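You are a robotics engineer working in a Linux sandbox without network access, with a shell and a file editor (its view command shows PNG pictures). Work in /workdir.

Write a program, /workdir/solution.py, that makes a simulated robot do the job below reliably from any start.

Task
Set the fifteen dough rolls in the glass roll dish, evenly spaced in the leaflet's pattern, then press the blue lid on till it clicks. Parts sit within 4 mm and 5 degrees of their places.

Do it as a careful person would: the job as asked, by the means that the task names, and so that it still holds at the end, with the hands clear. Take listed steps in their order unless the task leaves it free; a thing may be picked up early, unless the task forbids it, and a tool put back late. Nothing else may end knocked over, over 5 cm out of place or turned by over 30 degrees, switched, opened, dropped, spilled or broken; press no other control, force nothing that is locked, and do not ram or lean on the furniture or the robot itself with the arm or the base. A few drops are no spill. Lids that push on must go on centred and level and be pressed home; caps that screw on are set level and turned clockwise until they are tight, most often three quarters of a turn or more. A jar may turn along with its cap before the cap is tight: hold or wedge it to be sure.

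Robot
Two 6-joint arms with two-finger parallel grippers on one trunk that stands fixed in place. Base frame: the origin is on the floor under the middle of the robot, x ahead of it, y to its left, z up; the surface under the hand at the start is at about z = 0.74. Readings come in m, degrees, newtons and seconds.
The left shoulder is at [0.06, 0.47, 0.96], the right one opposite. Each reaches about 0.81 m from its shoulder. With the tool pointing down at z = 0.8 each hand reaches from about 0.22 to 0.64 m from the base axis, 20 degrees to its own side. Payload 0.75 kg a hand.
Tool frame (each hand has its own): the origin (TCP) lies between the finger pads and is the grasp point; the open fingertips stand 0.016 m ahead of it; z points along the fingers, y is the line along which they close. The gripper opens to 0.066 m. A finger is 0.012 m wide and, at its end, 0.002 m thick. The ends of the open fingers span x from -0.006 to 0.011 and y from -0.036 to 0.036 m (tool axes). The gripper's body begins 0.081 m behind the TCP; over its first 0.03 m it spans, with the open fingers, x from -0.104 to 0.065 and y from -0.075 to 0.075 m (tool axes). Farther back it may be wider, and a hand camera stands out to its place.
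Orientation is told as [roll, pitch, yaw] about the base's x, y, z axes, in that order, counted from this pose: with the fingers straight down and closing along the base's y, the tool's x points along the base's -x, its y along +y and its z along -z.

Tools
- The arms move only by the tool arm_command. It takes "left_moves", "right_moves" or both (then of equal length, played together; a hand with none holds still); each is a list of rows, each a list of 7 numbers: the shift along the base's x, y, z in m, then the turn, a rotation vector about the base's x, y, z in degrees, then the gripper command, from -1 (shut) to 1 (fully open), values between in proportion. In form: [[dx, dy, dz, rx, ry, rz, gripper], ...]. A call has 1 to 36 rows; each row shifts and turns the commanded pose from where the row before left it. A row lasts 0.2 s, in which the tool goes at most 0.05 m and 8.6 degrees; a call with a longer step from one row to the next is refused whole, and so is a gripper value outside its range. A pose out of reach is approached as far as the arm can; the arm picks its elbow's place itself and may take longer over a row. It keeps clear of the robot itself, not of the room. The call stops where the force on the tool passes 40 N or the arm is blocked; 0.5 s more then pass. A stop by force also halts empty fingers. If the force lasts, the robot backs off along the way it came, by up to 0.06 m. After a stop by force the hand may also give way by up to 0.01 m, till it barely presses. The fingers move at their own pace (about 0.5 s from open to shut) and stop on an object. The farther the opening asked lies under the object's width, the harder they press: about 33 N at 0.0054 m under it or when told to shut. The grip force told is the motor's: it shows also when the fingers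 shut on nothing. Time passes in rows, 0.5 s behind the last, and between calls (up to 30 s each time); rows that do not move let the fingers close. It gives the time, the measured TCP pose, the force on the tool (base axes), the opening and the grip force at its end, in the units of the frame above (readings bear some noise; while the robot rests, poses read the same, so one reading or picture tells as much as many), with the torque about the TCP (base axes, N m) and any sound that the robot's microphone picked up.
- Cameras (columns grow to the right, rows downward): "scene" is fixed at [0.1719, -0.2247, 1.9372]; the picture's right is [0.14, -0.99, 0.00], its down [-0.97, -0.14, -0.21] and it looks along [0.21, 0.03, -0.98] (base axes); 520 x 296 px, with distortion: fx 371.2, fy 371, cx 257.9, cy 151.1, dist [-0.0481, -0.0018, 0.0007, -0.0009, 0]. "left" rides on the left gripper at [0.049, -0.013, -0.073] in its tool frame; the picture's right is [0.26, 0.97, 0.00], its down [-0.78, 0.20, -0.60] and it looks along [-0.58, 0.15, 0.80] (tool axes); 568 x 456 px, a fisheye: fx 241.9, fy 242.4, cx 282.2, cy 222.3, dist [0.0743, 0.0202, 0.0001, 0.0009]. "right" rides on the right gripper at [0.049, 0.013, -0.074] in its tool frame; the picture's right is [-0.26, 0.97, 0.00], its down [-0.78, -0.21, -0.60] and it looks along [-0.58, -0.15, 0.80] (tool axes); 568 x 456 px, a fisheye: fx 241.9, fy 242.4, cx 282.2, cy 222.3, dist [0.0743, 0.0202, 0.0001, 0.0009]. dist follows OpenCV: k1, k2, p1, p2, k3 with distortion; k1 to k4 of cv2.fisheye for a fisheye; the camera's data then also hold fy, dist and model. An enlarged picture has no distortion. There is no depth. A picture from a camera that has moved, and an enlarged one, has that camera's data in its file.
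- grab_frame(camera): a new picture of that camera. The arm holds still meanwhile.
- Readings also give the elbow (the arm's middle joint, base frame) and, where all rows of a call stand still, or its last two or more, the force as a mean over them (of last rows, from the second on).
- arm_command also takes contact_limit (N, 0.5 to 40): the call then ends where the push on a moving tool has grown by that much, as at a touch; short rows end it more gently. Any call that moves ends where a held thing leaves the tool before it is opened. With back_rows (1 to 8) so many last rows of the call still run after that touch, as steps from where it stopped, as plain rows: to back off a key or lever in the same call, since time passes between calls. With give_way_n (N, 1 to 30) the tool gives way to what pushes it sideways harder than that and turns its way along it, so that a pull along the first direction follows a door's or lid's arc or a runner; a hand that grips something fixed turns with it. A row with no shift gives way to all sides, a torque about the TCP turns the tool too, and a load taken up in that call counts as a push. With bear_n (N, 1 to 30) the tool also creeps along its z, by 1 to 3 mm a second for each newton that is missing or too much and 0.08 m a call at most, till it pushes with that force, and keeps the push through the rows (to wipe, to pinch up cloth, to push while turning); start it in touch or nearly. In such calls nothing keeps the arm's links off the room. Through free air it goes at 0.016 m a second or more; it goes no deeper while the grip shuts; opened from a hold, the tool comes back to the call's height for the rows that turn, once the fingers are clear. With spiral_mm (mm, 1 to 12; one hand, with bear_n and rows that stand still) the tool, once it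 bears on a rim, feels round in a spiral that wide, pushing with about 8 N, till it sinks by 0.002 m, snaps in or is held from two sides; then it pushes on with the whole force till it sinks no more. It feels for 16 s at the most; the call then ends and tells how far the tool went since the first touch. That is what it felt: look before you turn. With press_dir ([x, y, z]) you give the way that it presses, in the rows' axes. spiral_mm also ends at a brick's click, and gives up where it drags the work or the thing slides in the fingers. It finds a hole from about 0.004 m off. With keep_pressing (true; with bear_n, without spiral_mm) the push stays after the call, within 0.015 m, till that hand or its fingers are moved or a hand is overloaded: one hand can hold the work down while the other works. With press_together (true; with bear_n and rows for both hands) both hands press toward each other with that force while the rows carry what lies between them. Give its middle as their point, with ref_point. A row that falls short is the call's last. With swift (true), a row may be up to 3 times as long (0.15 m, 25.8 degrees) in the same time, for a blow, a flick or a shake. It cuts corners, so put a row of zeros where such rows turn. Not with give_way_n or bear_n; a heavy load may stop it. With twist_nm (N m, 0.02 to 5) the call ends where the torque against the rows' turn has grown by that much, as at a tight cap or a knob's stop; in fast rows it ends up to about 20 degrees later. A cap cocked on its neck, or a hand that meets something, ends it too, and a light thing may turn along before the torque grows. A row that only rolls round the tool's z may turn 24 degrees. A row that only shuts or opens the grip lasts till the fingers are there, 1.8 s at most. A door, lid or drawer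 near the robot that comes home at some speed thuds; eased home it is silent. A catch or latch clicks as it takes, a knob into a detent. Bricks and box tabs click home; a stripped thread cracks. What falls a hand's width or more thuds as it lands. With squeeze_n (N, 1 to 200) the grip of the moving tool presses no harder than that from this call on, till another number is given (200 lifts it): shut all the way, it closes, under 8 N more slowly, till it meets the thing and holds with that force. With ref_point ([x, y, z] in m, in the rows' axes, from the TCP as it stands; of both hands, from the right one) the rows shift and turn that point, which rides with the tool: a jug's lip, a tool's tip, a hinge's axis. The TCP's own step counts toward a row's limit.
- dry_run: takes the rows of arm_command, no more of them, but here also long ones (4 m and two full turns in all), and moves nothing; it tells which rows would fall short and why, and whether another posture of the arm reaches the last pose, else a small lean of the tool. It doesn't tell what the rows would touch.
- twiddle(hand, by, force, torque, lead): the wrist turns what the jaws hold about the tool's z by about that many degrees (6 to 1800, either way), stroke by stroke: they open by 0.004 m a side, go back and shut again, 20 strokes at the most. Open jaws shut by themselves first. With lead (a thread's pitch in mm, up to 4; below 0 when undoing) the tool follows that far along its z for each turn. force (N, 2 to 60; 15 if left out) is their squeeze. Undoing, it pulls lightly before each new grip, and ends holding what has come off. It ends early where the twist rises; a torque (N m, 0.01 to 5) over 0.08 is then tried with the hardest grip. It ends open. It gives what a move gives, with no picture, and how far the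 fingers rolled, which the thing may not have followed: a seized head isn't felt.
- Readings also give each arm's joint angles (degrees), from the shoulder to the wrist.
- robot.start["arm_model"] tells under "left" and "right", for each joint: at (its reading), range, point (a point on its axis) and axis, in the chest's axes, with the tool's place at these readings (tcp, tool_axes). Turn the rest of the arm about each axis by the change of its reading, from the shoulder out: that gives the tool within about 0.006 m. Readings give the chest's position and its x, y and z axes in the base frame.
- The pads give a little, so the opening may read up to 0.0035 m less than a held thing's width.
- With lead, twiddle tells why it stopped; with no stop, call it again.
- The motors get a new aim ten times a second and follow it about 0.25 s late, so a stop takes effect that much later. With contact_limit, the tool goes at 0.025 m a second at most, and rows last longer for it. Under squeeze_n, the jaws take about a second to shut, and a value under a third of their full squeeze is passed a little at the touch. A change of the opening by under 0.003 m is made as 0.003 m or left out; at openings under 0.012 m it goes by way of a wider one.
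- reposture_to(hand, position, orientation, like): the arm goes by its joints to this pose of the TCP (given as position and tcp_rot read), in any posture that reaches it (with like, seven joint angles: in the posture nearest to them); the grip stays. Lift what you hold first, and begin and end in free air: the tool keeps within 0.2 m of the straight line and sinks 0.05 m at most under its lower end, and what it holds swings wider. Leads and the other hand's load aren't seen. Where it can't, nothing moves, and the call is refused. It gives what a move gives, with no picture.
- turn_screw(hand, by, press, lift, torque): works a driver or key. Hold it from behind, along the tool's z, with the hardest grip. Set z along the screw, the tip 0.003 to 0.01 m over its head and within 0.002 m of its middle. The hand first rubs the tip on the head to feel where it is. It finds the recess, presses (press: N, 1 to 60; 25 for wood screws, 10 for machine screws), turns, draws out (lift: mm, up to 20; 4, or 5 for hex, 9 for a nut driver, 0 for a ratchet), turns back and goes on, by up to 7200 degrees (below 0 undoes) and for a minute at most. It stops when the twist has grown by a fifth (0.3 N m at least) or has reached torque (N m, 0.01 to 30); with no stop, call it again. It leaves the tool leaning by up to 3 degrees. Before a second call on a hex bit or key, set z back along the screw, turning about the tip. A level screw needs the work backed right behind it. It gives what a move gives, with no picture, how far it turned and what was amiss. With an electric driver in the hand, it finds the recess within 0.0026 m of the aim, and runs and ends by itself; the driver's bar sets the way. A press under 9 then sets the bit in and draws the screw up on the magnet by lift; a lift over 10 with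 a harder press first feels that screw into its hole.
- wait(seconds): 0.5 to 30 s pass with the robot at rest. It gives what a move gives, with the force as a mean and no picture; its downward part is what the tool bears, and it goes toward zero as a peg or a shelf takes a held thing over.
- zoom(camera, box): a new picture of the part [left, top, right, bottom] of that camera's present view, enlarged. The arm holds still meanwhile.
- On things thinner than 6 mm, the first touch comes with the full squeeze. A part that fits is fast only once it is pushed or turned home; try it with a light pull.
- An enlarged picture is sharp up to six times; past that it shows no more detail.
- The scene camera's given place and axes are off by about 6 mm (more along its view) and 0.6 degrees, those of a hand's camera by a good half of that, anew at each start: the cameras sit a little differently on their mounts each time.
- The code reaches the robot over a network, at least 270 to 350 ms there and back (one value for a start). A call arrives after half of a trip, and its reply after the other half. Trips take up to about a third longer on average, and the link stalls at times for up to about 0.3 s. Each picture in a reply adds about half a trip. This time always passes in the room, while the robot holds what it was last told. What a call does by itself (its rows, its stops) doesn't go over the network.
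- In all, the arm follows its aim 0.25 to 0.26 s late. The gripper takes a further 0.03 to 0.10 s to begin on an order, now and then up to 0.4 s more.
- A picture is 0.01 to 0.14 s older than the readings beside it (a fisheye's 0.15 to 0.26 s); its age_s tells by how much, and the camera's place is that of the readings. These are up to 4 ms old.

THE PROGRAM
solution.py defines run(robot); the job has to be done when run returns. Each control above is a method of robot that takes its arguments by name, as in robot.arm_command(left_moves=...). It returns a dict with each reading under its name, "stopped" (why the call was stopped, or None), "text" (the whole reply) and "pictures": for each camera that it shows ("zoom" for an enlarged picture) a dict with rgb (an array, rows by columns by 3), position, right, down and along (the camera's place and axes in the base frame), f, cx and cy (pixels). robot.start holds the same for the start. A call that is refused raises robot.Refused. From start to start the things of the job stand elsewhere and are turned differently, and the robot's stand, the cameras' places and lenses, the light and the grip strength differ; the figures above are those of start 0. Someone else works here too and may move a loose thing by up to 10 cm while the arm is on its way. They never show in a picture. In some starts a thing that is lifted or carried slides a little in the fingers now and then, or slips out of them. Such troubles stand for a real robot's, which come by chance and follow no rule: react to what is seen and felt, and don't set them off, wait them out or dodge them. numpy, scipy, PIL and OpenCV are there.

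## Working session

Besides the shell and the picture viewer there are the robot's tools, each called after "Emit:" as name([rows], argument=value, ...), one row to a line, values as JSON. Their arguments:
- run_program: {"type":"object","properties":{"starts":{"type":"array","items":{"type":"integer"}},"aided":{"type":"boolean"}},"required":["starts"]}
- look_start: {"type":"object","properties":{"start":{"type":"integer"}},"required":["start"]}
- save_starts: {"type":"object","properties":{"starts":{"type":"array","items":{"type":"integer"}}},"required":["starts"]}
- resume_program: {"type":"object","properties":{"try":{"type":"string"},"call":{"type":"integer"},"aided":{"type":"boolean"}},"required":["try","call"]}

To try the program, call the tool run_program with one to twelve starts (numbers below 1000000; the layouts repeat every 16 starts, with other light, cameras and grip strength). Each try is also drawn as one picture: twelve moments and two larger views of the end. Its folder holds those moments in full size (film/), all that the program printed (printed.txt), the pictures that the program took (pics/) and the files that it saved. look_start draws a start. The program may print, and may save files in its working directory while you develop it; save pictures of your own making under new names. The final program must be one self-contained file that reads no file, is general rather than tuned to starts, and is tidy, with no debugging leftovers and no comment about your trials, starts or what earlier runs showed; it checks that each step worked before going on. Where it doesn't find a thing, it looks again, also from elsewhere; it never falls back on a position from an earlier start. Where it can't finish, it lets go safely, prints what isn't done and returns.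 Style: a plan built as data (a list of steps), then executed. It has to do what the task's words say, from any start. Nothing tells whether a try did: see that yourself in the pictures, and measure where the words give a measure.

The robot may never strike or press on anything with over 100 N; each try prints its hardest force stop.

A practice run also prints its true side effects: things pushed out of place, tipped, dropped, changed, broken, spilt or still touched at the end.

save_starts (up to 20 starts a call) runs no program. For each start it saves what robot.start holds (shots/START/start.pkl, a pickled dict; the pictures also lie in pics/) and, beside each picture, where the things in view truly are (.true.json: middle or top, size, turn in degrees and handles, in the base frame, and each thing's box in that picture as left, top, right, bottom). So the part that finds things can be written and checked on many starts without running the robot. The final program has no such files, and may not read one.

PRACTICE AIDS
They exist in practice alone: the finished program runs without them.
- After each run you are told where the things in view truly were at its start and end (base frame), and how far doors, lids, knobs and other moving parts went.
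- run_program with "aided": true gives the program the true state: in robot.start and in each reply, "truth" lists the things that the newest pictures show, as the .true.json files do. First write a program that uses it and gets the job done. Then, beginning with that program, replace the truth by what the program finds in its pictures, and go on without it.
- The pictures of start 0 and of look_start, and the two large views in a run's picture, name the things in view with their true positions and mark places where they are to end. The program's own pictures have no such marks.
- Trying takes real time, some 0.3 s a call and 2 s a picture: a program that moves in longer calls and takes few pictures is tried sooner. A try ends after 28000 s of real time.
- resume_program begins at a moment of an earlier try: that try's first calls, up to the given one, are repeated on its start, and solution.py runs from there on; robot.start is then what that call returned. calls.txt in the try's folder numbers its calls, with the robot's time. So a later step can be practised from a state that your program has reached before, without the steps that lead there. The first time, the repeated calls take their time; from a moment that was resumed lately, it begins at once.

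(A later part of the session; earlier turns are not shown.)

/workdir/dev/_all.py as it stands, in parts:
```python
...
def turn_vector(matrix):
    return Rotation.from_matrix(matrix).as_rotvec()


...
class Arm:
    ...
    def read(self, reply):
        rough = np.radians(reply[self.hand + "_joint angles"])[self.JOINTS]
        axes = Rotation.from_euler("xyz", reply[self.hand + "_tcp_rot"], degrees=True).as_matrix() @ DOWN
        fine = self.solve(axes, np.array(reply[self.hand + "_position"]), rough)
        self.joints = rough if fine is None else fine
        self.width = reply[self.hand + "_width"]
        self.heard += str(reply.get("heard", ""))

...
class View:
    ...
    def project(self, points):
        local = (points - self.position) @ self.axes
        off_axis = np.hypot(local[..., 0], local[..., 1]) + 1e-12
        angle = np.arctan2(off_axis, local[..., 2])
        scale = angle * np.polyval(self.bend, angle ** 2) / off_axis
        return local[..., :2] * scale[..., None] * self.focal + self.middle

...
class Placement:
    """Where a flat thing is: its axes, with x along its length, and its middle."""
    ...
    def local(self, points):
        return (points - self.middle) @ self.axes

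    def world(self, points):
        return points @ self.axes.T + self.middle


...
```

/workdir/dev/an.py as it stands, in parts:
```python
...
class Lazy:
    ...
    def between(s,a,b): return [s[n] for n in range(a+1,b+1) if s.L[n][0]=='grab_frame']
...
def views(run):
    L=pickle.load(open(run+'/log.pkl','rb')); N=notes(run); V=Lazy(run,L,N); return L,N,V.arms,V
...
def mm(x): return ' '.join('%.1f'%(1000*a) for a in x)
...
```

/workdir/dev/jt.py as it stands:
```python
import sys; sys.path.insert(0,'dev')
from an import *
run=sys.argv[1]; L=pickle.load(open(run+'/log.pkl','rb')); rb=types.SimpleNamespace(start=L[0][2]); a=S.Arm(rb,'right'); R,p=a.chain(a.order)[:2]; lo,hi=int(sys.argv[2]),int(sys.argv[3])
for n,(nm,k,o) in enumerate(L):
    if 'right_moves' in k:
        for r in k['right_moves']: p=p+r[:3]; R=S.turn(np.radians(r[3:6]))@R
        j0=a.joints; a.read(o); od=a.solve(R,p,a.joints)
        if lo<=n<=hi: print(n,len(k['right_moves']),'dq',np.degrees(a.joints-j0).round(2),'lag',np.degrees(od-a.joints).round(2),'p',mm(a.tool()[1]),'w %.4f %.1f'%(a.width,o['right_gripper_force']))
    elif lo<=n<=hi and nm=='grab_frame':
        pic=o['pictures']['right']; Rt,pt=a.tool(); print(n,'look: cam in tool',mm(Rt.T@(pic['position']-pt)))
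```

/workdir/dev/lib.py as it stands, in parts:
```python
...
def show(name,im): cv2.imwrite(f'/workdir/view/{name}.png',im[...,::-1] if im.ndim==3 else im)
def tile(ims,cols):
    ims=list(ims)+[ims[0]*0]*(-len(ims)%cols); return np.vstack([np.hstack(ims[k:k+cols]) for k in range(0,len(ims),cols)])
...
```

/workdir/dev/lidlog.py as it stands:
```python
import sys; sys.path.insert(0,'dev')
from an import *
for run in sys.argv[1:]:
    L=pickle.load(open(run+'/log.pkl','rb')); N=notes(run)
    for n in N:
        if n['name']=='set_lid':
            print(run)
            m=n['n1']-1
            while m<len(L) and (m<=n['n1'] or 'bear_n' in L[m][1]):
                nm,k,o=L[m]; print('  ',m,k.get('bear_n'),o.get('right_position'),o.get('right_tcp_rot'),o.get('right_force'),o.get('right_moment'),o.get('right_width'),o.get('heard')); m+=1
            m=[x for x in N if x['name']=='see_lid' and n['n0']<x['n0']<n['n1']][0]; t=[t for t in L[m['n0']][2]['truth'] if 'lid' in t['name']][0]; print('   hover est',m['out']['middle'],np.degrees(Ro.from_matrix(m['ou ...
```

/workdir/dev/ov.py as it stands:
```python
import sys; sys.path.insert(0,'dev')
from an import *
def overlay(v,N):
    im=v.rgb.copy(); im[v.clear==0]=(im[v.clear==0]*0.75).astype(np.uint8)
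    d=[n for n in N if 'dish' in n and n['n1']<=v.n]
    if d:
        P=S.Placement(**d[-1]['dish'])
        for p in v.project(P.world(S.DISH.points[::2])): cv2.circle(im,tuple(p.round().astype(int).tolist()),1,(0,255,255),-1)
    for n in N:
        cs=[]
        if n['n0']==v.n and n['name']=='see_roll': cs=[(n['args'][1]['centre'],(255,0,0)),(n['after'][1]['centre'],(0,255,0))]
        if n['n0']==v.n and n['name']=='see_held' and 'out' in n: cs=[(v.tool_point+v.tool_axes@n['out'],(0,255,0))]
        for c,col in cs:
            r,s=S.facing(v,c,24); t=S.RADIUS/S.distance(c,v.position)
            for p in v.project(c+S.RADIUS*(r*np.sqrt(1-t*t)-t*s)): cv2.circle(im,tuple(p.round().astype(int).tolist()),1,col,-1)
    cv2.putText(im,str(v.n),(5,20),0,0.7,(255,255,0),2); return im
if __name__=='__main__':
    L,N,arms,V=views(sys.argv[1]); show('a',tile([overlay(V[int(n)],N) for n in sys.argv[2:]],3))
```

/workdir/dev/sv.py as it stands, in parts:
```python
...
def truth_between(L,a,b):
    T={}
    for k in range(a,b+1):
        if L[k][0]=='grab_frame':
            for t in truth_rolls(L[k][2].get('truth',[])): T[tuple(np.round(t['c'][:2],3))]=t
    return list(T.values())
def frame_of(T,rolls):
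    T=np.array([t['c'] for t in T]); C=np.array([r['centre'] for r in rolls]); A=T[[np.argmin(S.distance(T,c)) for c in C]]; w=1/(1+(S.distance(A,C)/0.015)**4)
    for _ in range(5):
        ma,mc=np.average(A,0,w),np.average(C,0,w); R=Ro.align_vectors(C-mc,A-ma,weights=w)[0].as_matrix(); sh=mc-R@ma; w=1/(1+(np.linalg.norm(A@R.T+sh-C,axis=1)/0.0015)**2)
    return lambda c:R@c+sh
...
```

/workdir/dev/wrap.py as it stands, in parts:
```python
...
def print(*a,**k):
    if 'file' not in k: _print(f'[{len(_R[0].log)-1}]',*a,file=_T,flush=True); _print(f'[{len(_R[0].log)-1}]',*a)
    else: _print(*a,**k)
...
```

View /workdir/view/a.png

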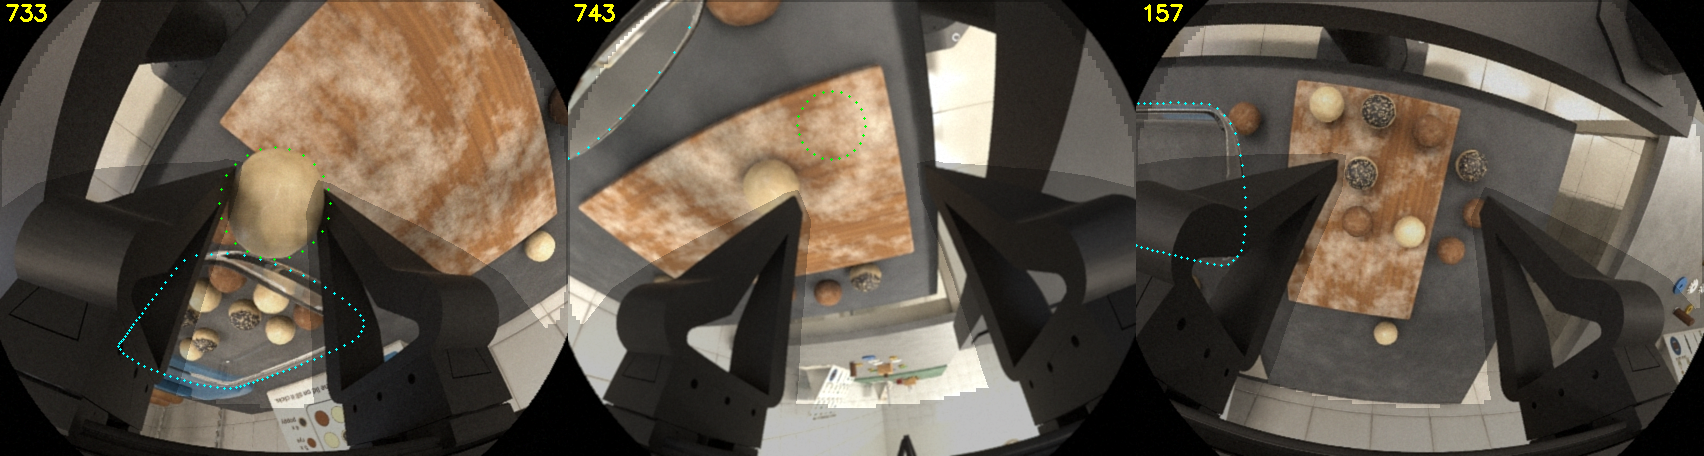

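```bash
cd /workdir; python3 - <<'E'
s=open('dev/lidlog.py').read()
s=s.replace("t=[t for t in L[m['n0']][2]['truth'] if 'lid' in t['name']][0]","t=([t for t in L[m['n0']][2]['truth'] if 'lid' in t['name']]+[dict(centre=0,yaw=0,tilt=0)])[0]")
open('dev/lidlog.py','w').write(s)
E
python3 dev/lidlog.py runs/010_start8 runs/010_start2 runs/010_start14; python3 dev/jt.py runs/010_start8 474 488;  timeout 200 python3 dev/ov.py runs/010_start8 463 465 470 473 491 573
```

```text
runs/010_start8
   483 None [0.3564, -0.358, 0.8453] [-1.5, -1.5, 85.4] [3.9, 1.9, -4.0] [0.0, 0.2, -0.06] 0.0154 None
   484 None [0.3578, -0.3581, 0.8369] [-1.6, -1.6, 85.3] [-3.6, -1.7, 18.6] [-0.27, 0.46, -0.01] 0.0154 None
   485 14 [0.3577, -0.3581, 0.837] [-1.6, -1.6, 85.3] [-3.1, -0.6, 14.7] [-0.21, 0.3, 0.0] 0.0154 None
   486 22 [0.3579, -0.3581, 0.8367] [-1.8, -1.6, 85.3] [-6.0, -1.4, 23.1] [-0.26, 0.46, -0.03] 0.0154 None
   487 30 [0.3583, -0.3581, 0.8361] [-2.0, -1.7, 85.2] [-11.4, -3.8, 29.8] [-0.17, 0.44, -0.04] 0.0154 None
   hover est [ 0.3523 -0.3627  0.8179] [  0.47  -0.39 -92.69] truth 0 0 0 dish [ 0.3503 -0.3631  0.7949] [ 0.02  0.04 87.36]
runs/010_start8
   586 None [0.3556, -0.3592, 0.8462] [-1.6, -0.6, 86.2] [1.9, 0.2, -5.2] [-0.04, -0.03, 0.04] 0.0154 None
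   587 None [0.3574, -0.3562, 0.8341] [-1.7, -1.3, 85.2] [-0.5, 1.7, 7.4] [-0.29, 0.38, 0.02] 0.0154 None
   588 14 [0.3579, -0.356, 0.8337] [-1.9, -1.4, 85.2] [-3.7, 0.7, 16.4] [-0.24, 0.37, 0.01] 0.0154 None
   589 22 [0.3575, -0.3559, 0.8327] [-1.8, -1.4, 85.1] [-6.0, -0.2, 21.6] [-0.29, 0.46, 0.01] 0.0154 snap
   hover est [ 0.3517 -0.3614  0.8152] [  0.36   0.3  -92.43] truth 0 0 0 dish [ 0.3507 -0.363   0.7937] [-0.07 -0.06 87.4 ]
runs/010_start2
   513 None [0.3641, -0.3652, 0.8467] [0.5, -1.1, 86.0] [4.9, 2.0, -5.9] [0.05, -0.01, -0.05] 0.0155 None
   514 None [0.365, -0.361, 0.8348] [0.2, -1.1, 86.4] [0.1, 1.3, 7.5] [-0.14, 0.54, -0.01] 0.0155 None
   515 14 [0.3654, -0.3608, 0.8346] [-0.1, -1.1, 86.2] [-4.7, -0.5, 16.5] [-0.22, 0.41, -0.03] 0.0155 None
   516 22 [0.3651, -0.3607, 0.8335] [0.0, -1.2, 86.2] [-5.8, -0.8, 23.0] [-0.16, 0.43, -0.07] 0.0155 snap
   hover est [ 0.369  -0.3664  0.8155] [  0.45   0.28 -91.34] truth [0.366, -0.371, 0.844] 89.0 0 dish [ 0.3683 -0.3643  0.7931] [-0.11 -0.2  88.49]
runs/010_start14
   3112 None [0.3585, -0.1462, 0.8438] [-1.9, -0.6, 95.5] [-3.0, -3.1, -0.8] [-0.11, 0.16, 0.02] 0.0155 None
   3113 None [0.3569, -0.1425, 0.8341] [-2.5, -1.0, 95.7] [0.8, 1.1, 4.8] [-0.28, 0.37, 0.0] 0.0155 None
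   3114 14 [0.3579, -0.1417, 0.8334] [-2.8, -1.2, 95.7] [-3.1, -3.0, 13.5] [-0.21, 0.26, 0.04] 0.0155 None
   3115 22 [0.3577, -0.1419, 0.8323] [-2.8, -1.2, 95.7] [-4.1, -3.3, 20.7] [-0.27, 0.36, 0.05] 0.0155 snap
   hover est [ 0.3496 -0.1501  0.8106] [ -0.42   0.09 -85.47] truth 0 0 0 dish [ 0.3524 -0.1533  0.7953] [-0.06 -0.03 94.17]
474 5 dq [-0.16  2.96  0.83  0.69 -3.24 -0.36] lag [-0.58 -0.16 -0.22  0.27  0.13 -0.51] p 357.6 -356.2 846.8 w 0.0154 32.9
475 3 dq [-0.51 -0.35  0.02  0.64  1.11 -0.55] lag [-0.3  -1.57 -0.24 -0.37  0.25  0.04] p 354.9 -358.4 848.6 w 0.0154 33.6
476 3 dq [-0.   -0.02  0.05 -0.14 -0.74  0.1 ] lag [-0.33 -1.56 -0.29 -0.23  0.12 -0.06] p 357.2 -358.0 848.6 w 0.0154 32.7
477 3 dq [ 0.03  0.01  0.   -0.03  0.44  0.05] lag [-0.05 -1.56 -0.29 -0.2   0.38 -0.11] p 355.7 -358.4 848.5 w 0.0154 32.9
478 3 dq [-0.01 -0.08  0.09  0.07 -0.14 -0.06] lag [-0.02 -1.49 -0.38 -0.27 -0.13 -0.05] p 355.7 -358.3 848.6 w 0.0154 33.0
479 3 dq [ 0.44 -0.06  0.11 -0.69 -0.91  0.23] lag [-0.19 -1.43  0.08 -0.15 -0.24 -0.28] p 357.8 -356.8 848.6 w 0.0154 32.2
480 3 dq [-0.25  0.74  0.16  0.11 -0.04 -0.55] lag [-0.3  -0.33 -0.08 -0.26  0.43  0.27] p 355.9 -358.7 843.9 w 0.0154 33.4
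481 3 dq [ 0.05 -0.26  0.04  0.03 -0.46  0.34] lag [-0.02 -1.64 -0.12 -0.29  0.18 -0.07] p 357.5 -357.8 845.2 w 0.0154 33.1
482 3 dq [ 0.14 -0.06  0.06 -0.11  0.8   0.  ] lag [-0.13 -1.58 -0.18 -0.17  0.17 -0.08] p 354.4 -358.4 845.2 w 0.0154 32.6
483 3 dq [-0.07 -0.05  0.07  0.04 -0.69  0.11] lag [-0.37 -1.53 -0.25 -0.21 -0.13 -0.19] p 356.4 -358.0 845.3 w 0.0154 32.6
484 8 dq [-0.14  1.35  0.3   0.11 -1.78 -0.13] lag [-0.27  0.12  0.37 -0.27 -0.91 -0.41] p 357.8 -358.1 836.9 w 0.0154 33.2
485 10 dq [ 0.01 -0.03  0.01 -0.    0.01  0.01] lag [-0.28  0.14  0.35 -0.27 -0.93 -0.42] p 357.7 -358.1 837.0 w 0.0154 32.3
486 10 dq [ 0.04 -0.02  0.11 -0.12 -0.28  0.13] lag [-0.32  0.16  0.24 -0.15 -0.65 -0.55] p 357.9 -358.1 836.7 w 0.0154 33.0
487 10 dq [-0.03  0.03  0.12  0.01 -0.38  0.07] lag [-0.3   0.13  0.12 -0.16 -0.27 -0.61] p 358.3 -358.1 836.1 w 0.0154 33.3
488 6 dq [ 0.12 -1.08 -0.48  0.03  1.88 -0.29] lag [-0.41 -2.33 -1.12 -0.18  1.35 -0.35] p 357.2 -357.6 843.7 w 0.0154 32.5Traceback (most recent call last):
  File "/workdir/dev/ov.py", line 18, in <module>
    L,N,arms,V=views(sys.argv[1]); show('a',tile([overlay(V[int(n)],N) for n in sys.argv[2:]],3))
                                                          ~^^^^^^^^
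  File "/workdir/dev/an.py", line 20, in __getitem__
    c=s.L[n][1]['camera']; p=dict(s.L[n][2]['pictures'][c]); p['rgb']=cv2.imread(s.files[n,c])[...,::-1].copy(); v=s.cache[n]=S.View(p,s.arm(c,n)); v.n=n; v.truth=s.L[n][2].get('truth')
      ~~~~~~~~~^^^^^^^^^^
KeyError: 'camera'
```

View /workdir/view/a.png

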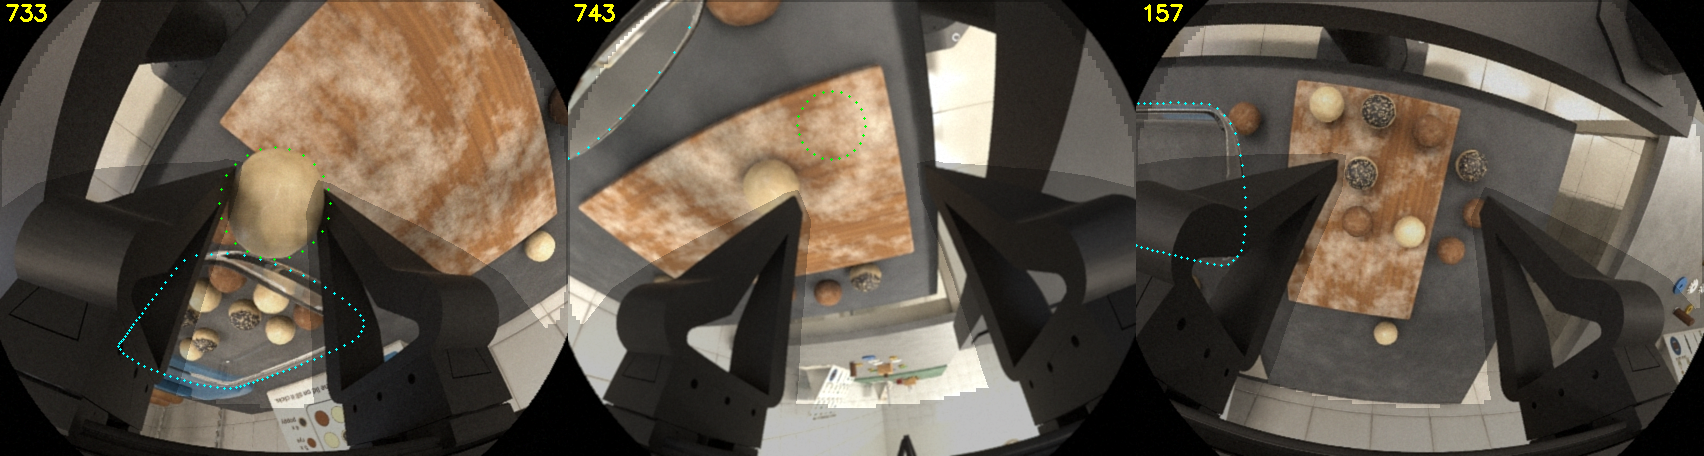

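```bash
cd /workdir; cat > dev/lid2.py <<'E'
import sys; sys.path.insert(0,'dev')
from sv import *
ims=[]
for run in sys.argv[1:]:
    L,N,arms,V=views(run)
    for n in N:
        if n['name']=='see_lid' and len(n['args'][0])==1 and 'out' in n:
            v=V[n['n0']]; s=[x for x in N if x['name']=='survey' and x['n1']<=n['n0']][-1]; P=S.Placement(**n['out']); Q=S.Placement(**n['args'][1])
            f=frame_of(truth_between(L,s['n0'],s['n1']),s['scene']['rolls']); t=[t for t in v.truth if 'lid' in t['name']]
            tr=S.Placement(v.tool_axes,v.tool_point)
            print(run[5:],n['n0'],'prior in tool',mm(tr.local(Q.middle)),'fit',mm(tr.local(P.middle)),np.degrees(S.turn_vector(Q.axes.T@P.axes)).round(2),'truth',mm(tr.local(f(np.array(t[0]['centre'])-[0,0,0.026]))) if t else '')
            if len(ims)<4:
                im=cv2.resize(v.rgb,None,fx=1.5,fy=1.5,interpolation=cv2.INTER_CUBIC)
                for p in v.project(P.world(S.LID.points+S.UP*S.LID.high)): cv2.circle(im,tuple(((p+0.5)*1.5-0.5).round().astype(int).tolist()),1,(255,255,0),-1)
                ims.append(im)
show('a',tile(ims,2))
E
timeout 300 python3 dev/lid2.py runs/010_start2 runs/010_start8 runs/010_start14
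```

```text
010_start2 488 prior in tool 2.1 1.4 133.8 fit -0.6 1.2 133.9 [-0.    0.    0.05] truth 1.7 1.9 130.9
010_start2 497 prior in tool 1.8 -0.7 90.5 fit 0.2 -0.6 90.4 [ 0.  0. -0.] truth 4.1 -0.0 87.4
010_start2 502 prior in tool -2.1 -0.8 50.1 fit -2.4 0.1 49.4 [-0.03  0.07 -0.03] truth 3.4 0.4 47.2
010_start2 505 prior in tool -2.4 0.1 49.4 fit -1.6 -0.3 50.2 [ 0.01 -0.09  0.  ] truth 3.7 0.1 48.8
010_start8 463 prior in tool -2.2 -0.1 135.0 fit -5.6 -0.5 135.2 [-0.   0.  -0.1] truth 
010_start8 465 prior in tool 0.5 -1.6 91.2 fit -1.8 -1.8 91.2 [ 0.    0.   -0.04] truth 
010_start8 470 prior in tool -0.2 -0.4 48.6 fit -1.1 -0.2 47.9 [0.03 0.29 0.11] truth 
010_start8 473 prior in tool -1.1 -0.2 47.9 fit -0.7 0.5 48.0 [-0.1  -0.25 -0.25] truth 
010_start8 491 prior in tool -0.7 0.5 48.0 fit -2.1 1.2 47.1 [-0.02  0.82  0.01] truth 
010_start8 566 prior in tool -2.1 0.9 134.8 fit -4.1 0.7 135.0 [-0.    0.   -0.19] truth 
010_start8 569 prior in tool 0.4 -1.7 90.3 fit -1.3 -2.0 90.5 [-0.    0.   -0.07] truth 
010_start8 574 prior in tool -2.3 -1.6 49.2 fit -3.1 0.1 48.4 [-0.1   0.18  0.19] truth 
010_start8 577 prior in tool -3.1 0.1 48.4 fit -3.0 0.2 48.8 [-0.06 -0.12 -0.09] truth 
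010_start14 3086 prior in tool -1.9 1.3 136.5 fit -4.7 0.5 136.4 [0.   0.   0.18] truth 
010_start14 3090 prior in tool 0.9 0.7 91.0 fit -0.7 0.7 90.8 [0.   0.   0.05] truth 
010_start14 3095 prior in tool -0.0 -0.9 49.5 fit -1.5 -1.1 48.4 [ 0.07  0.48 -0.19] truth 
010_start14 3098 prior in tool -1.5 -1.1 48.4 fit 0.4 -0.0 48.5 [-0.12 -0.08  0.46] truth 
```

View /workdir/view/a.png

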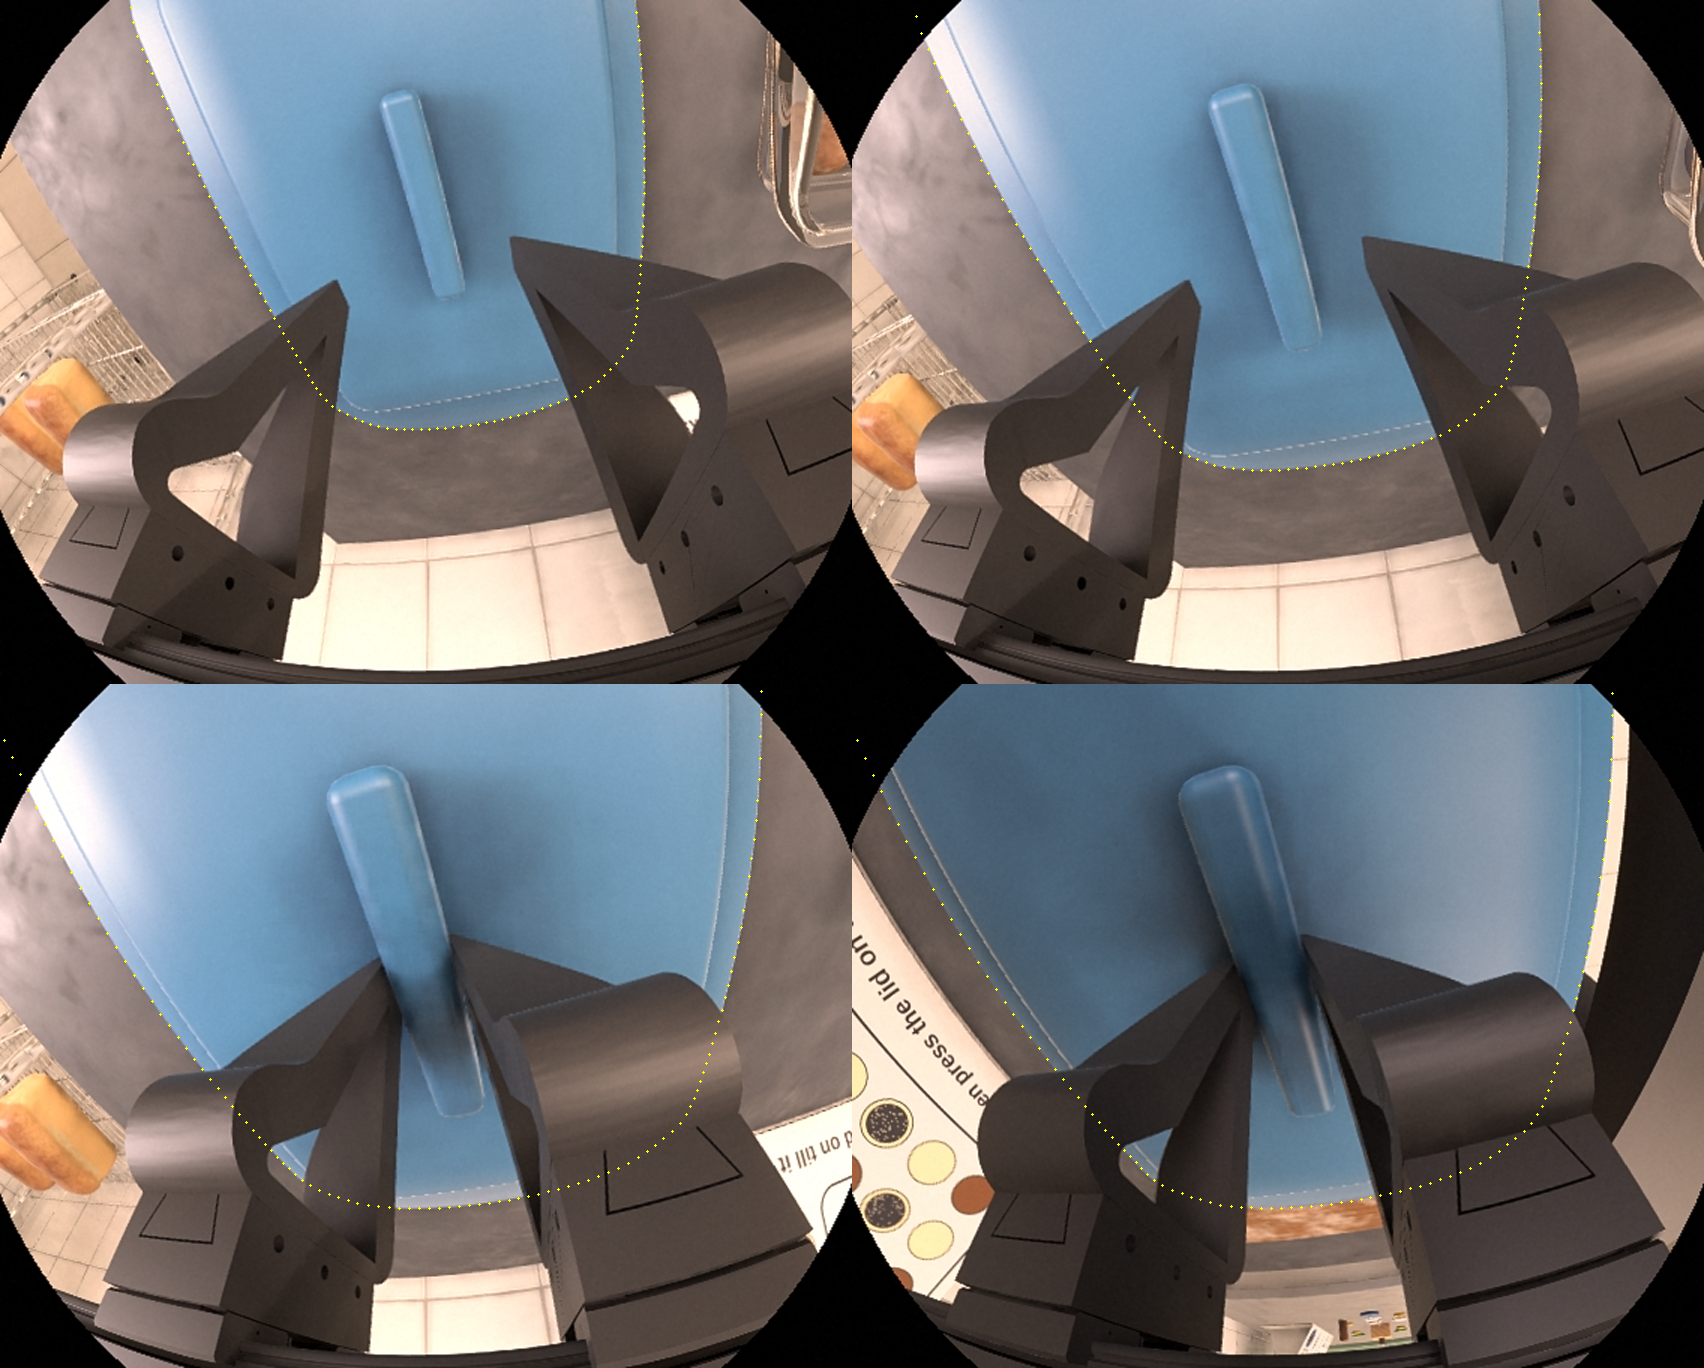

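```bash
cd /workdir; cat > dev/lid3.py <<'E'
import sys; sys.path.insert(0,'dev')
from sv import *
D=[]
for run in sys.argv[1:]:
    L,N,arms,V=views(run)
    for tk in [n for n in N if n['name']=='take_lid']:
        s=[x for x in N if x['name']=='survey' and x['n1']<=tk['n0']][-1]; sv=V.between(s['n0'],s['n1'])[15:21]; ss=[n for n in N if n['name']=='see_lid' and tk['n0']<=n['n0']<=tk['n1']]
        D.append((sv,S.Placement(**s['scene']['lid']),[(V[n['n0']],S.Placement(**n['out'])) for n in ss]))
    ck=[n for n in N if n['name']=='check_lid'][-1]; D.append((V.between(ck['n0'],ck['n1']),S.Placement(**ck['dish']),None))
for high,wider in ((0.010,0.006),(0.0125,0.0045),(0.0135,0.004),(0.015,0.003),(0.015,0.004)):
    R=S.Rim(S.DISH_QUARTER,wider,0.002,high,[-1,0,1],0.03); print(high,wider)
    for sv,P,ss in D:
        if ss is None:
            F,m,_=R.fit(sv,S.Placement(P.axes,P.world(S.UP*-0.01)),rise=0.003,tilt=0.02); print('    on dish',mm(P.local(F.middle)),'%.2f'%m); continue
        F,m,_=R.fit(sv,P,rise=0.002,tilt=0.003); out=[]; sg=np.sign(F.axes[0,0])
        for k,(v,Q) in enumerate(ss):
            G,m2,_=R.fit([v],S.Placement(F.axes,F.middle+S.UP*(Q.middle[2]-P.middle[2])*(k==2)),**(dict(rise=0.003,tilt=0.02) if k==2 else {})); out.append(mm(F.local(G.middle)*[sg,sg,1])+' (%.2f)'%m2)
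        print('    z %.1f m %.2f'%(F.middle[2]*1000,m),' | '.join(out))
E
timeout 300 python3 dev/lid3.py runs/010_start2 runs/010_start8 runs/010_start14
```

```text
0.01 0.006
    z 734.7 m 0.81 2.9 -0.2 -0.1 (0.77) | 4.3 -0.0 0.1 (0.75) | 2.9 1.6 8.9 (0.73)
    on dish -0.9 0.6 -10.6 0.77
    z 737.8 m 0.80 3.5 -0.3 -0.1 (0.77) | 5.4 -0.5 -0.0 (0.75) | 1.2 1.2 11.8 (0.73)
    z 736.4 m 0.80 2.2 -0.1 -0.2 (0.76) | 3.7 -0.4 -0.1 (0.74) | 0.0 -1.0 10.7 (0.61)
    on dish -0.1 0.9 -10.0 0.81
    z 739.7 m 0.79 2.4 -0.5 -0.0 (0.79) | 3.9 -0.4 0.1 (0.78) | 1.1 -2.5 13.0 (0.76)
    on dish -0.2 0.5 -10.1 0.80
0.0125 0.0045
    z 734.7 m 0.79 1.1 -0.9 -0.1 (0.77) | 1.8 -0.7 -0.1 (0.75) | 2.2 1.0 7.8 (0.73)
    on dish -0.6 0.4 -10.6 0.79
    z 737.7 m 0.78 1.6 -1.0 -0.2 (0.77) | 2.9 -1.2 -0.2 (0.73) | 0.6 0.6 10.7 (0.73)
    z 736.3 m 0.78 0.2 -0.8 -0.2 (0.76) | 0.9 -1.2 -0.3 (0.72) | 2.2 -1.7 9.8 (0.70)
    on dish -0.0 1.0 -10.2 0.80
    z 739.6 m 0.71 0.7 -0.3 -0.1 (0.80) | 1.5 -0.3 -0.1 (0.78) | 0.4 -2.4 11.9 (0.77)
    on dish -0.1 0.6 -10.3 0.79
0.0135 0.004
    z 734.5 m 0.77 0.5 -1.1 -0.1 (0.77) | 1.0 -0.9 -0.2 (0.74) | 2.0 0.8 7.4 (0.73)
    on dish -0.5 0.4 -10.8 0.79
    z 737.5 m 0.77 1.0 -1.3 -0.2 (0.77) | 2.0 -1.4 -0.2 (0.73) | 0.4 0.4 10.3 (0.73)
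    z 736.2 m 0.77 -0.4 -1.1 -0.2 (0.76) | 0.0 -1.4 -0.3 (0.70) | 2.4 -1.9 9.5 (0.71)
    on dish -0.0 1.0 -10.4 0.79
    z 739.4 m 0.67 0.1 -0.2 -0.1 (0.80) | 0.7 -0.2 -0.1 (0.78) | 0.2 -2.3 11.5 (0.77)
    on dish -0.1 0.6 -10.5 0.77
0.015 0.003
    z 734.4 m 0.73 -0.5 -1.7 -0.1 (0.77) | -0.4 -1.5 -0.2 (0.74) | 1.5 0.3 6.9 (0.73)
    on dish -0.4 0.3 -10.6 0.78
    z 737.4 m 0.74 0.1 -1.9 -0.1 (0.77) | 0.6 -2.0 -0.3 (0.72) | 0.1 -0.2 9.8 (0.73)
    z 736.1 m 0.74 -1.5 -1.7 -0.2 (0.77) | -1.5 -2.0 -0.3 (0.68) | 2.4 -2.4 8.9 (0.72)
    on dish -0.0 1.1 -10.2 0.76
    z 739.3 m 0.61 -1.0 0.3 -0.0 (0.80) | -0.7 0.3 -0.2 (0.77) | -0.3 -2.0 10.9 (0.77)
    on dish -0.1 0.6 -10.4 0.75
0.015 0.004
    z 733.6 m 0.77 0.0 -0.9 -0.2 (0.76) | 0.4 -0.7 -0.3 (0.71) | 2.0 1.0 6.9 (0.73)
    on dish -0.5 0.4 -12.3 0.79
    z 736.5 m 0.78 0.5 -1.0 -0.2 (0.76) | 1.3 -1.2 -0.3 (0.70) | 0.4 0.5 9.8 (0.73)
    z 735.2 m 0.78 -0.9 -0.9 -0.3 (0.74) | -0.8 -1.1 -0.3 (0.65) | 2.4 -1.8 8.9 (0.71)
    on dish -0.0 1.0 -11.9 0.79
    z 738.0 m 0.68 0.0 -0.2 -0.1 (0.80) | 0.6 -0.2 -0.1 (0.78) | 0.2 -2.3 11.4 (0.77)
    on dish -0.1 0.6 -12.0 0.77
```

```bash
cd /workdir; python3 - <<'E'
s=open('dev/lid3.py').read()
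s=s[:s.index("for high,wider in")]+'''
for high,ws,we in ((0.0124,0.006,0.006),(0.012,0.0045,0.006),(0.012,0.005,0.007),(0.011,0.005,0.008),(0.013,0.004,0.005),(0.0115,0.0055,0.007)):
    R=S.Rim(S.DISH_QUARTER*[1+(we-ws)/0.1967,1],ws,0.002,high,[-1,0,1],0.03); A=[];B=[];C=[]
    for sv,P,ss in D:
        if ss is None:
            F,m,_=R.fit(sv,S.Placement(P.axes,P.world(S.UP*-0.01)),rise=0.003,tilt=0.02); B.append(np.r_[P.local(F.middle)[2]*1000,m]); continue
        F,m,_=R.fit(sv,P,rise=0.002,tilt=0.003); out=[]; sg=np.sign(F.axes[0,0])
        for k,(v,Q) in enumerate(ss):
            G,m2,_=R.fit([v],S.Placement(F.axes,Q.middle if k==2 else F.middle),**(dict(rise=0.003,tilt=0.02) if k==2 else {}))
            out+=list(F.local(G.middle)[:2]*sg*1000) if k<2 else [S.Placement(v.tool_axes,v.tool_point).local(G.middle)[0]*1000-S.Placement(v.tool_axes,v.tool_point).local(Q.middle)[0]*1000]
        A.append(out+[m,F.middle[2]*1000])
    print(high,ws,we,'hover xy, near xy, hand dx, match, z',np.mean(A,0).round(2),'on dish',np.mean(B,0).round(2))
'''
open('dev/lid3.py','w').write(s)
E
timeout 300 python3 dev/lid3.py runs/010_start2 runs/010_start8 runs/010_start14; grep -ho '"roll dish lid"[^}]*' shots/3/pics/*.true.json | head -1
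```

```text
0.0124 0.006 0.006 hover xy, near xy, hand dx, match, z [  2.08  -0.13   3.51  -0.25  -0.11   0.79 735.46] on dish [-12.63   0.79]
0.012 0.0045 0.006 hover xy, near xy, hand dx, match, z [  0.96  -0.53   2.1   -0.6    0.69   0.77 736.46] on dish [-10.61   0.78]
0.012 0.005 0.007 hover xy, near xy, hand dx, match, z [  1.28  -0.24   2.66  -0.31   0.69   0.78 735.66] on dish [-11.61   0.76]
0.011 0.005 0.008 hover xy, near xy, hand dx, match, z [  1.46  -0.2    3.07  -0.21   0.9    0.77 735.86] on dish [-10.94   0.72]
0.013 0.004 0.005 hover xy, near xy, hand dx, match, z [  0.39  -0.76   1.23  -0.83   0.77   0.75 736.58] on dish [-10.54   0.78]
0.0115 0.0055 0.007 hover xy, near xy, hand dx, match, z [  1.85  -0.14   3.35  -0.23   0.39   0.79 735.75] on dish [-11.69   0.78]
"roll dish lid", "centre": [0.46, -0.645, 0.766], "size": [0.407, 0.251, 0.052], "yaw": -1.0, "tilt": 0, "foot_top_z": [0.74, 0.792], "box": [-26, 165, -22, 174]
```

```bash
cd /workdir; python3 - <<'E'
s=open('dev/lid3.py').read()
a=s.index("for high,ws,we in"); b=s.index("    for sv,P,ss in D:",a)
s=s[:a]+'''for high,ws,we in ((0.0024,0.006,0.006),(0.0035,0.006,0.006),(0.0045,0.006,0.004),(0.006,0.006,0.002),(0.005,0.006,0.004)):
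    R=S.Rim(S.DISH_QUARTER*[1+(we-ws)/0.1967,1],ws,0.002,0.010,[-1,0,1],0.03); A=[];B=[];C=[]; R.high=R.high+high*np.abs(R.normals[:,0])
'''+s[b:]
open('dev/lid3.py','w').write(s)
E
timeout 300 python3 dev/lid3.py runs/010_start2 runs/010_start8 runs/010_start14
```

```text
0.0024 0.006 0.006 hover xy, near xy, hand dx, match, z [  0.93  -0.08   1.86  -0.16   1.32   0.8  736.26] on dish [-11.28   0.78]
0.0035 0.006 0.006 hover xy, near xy, hand dx, match, z [  0.1   -0.02   0.76  -0.06   1.99   0.8  735.89] on dish [-11.68   0.76]
0.0045 0.006 0.004 hover xy, near xy, hand dx, match, z [ -0.48  -0.2   -0.38  -0.28   2.08   0.8  736.68] on dish [-11.12   0.78]
0.006 0.006 0.002 hover xy, near xy, hand dx, match, z [ -1.42  -0.38  -2.    -0.46   2.19   0.78 737.35] on dish [-10.9    0.76]
0.005 0.006 0.004 hover xy, near xy, hand dx, match, z [ -0.85  -0.18  -0.87  -0.24   2.24   0.8  736.49] on dish [-11.29   0.77]
```

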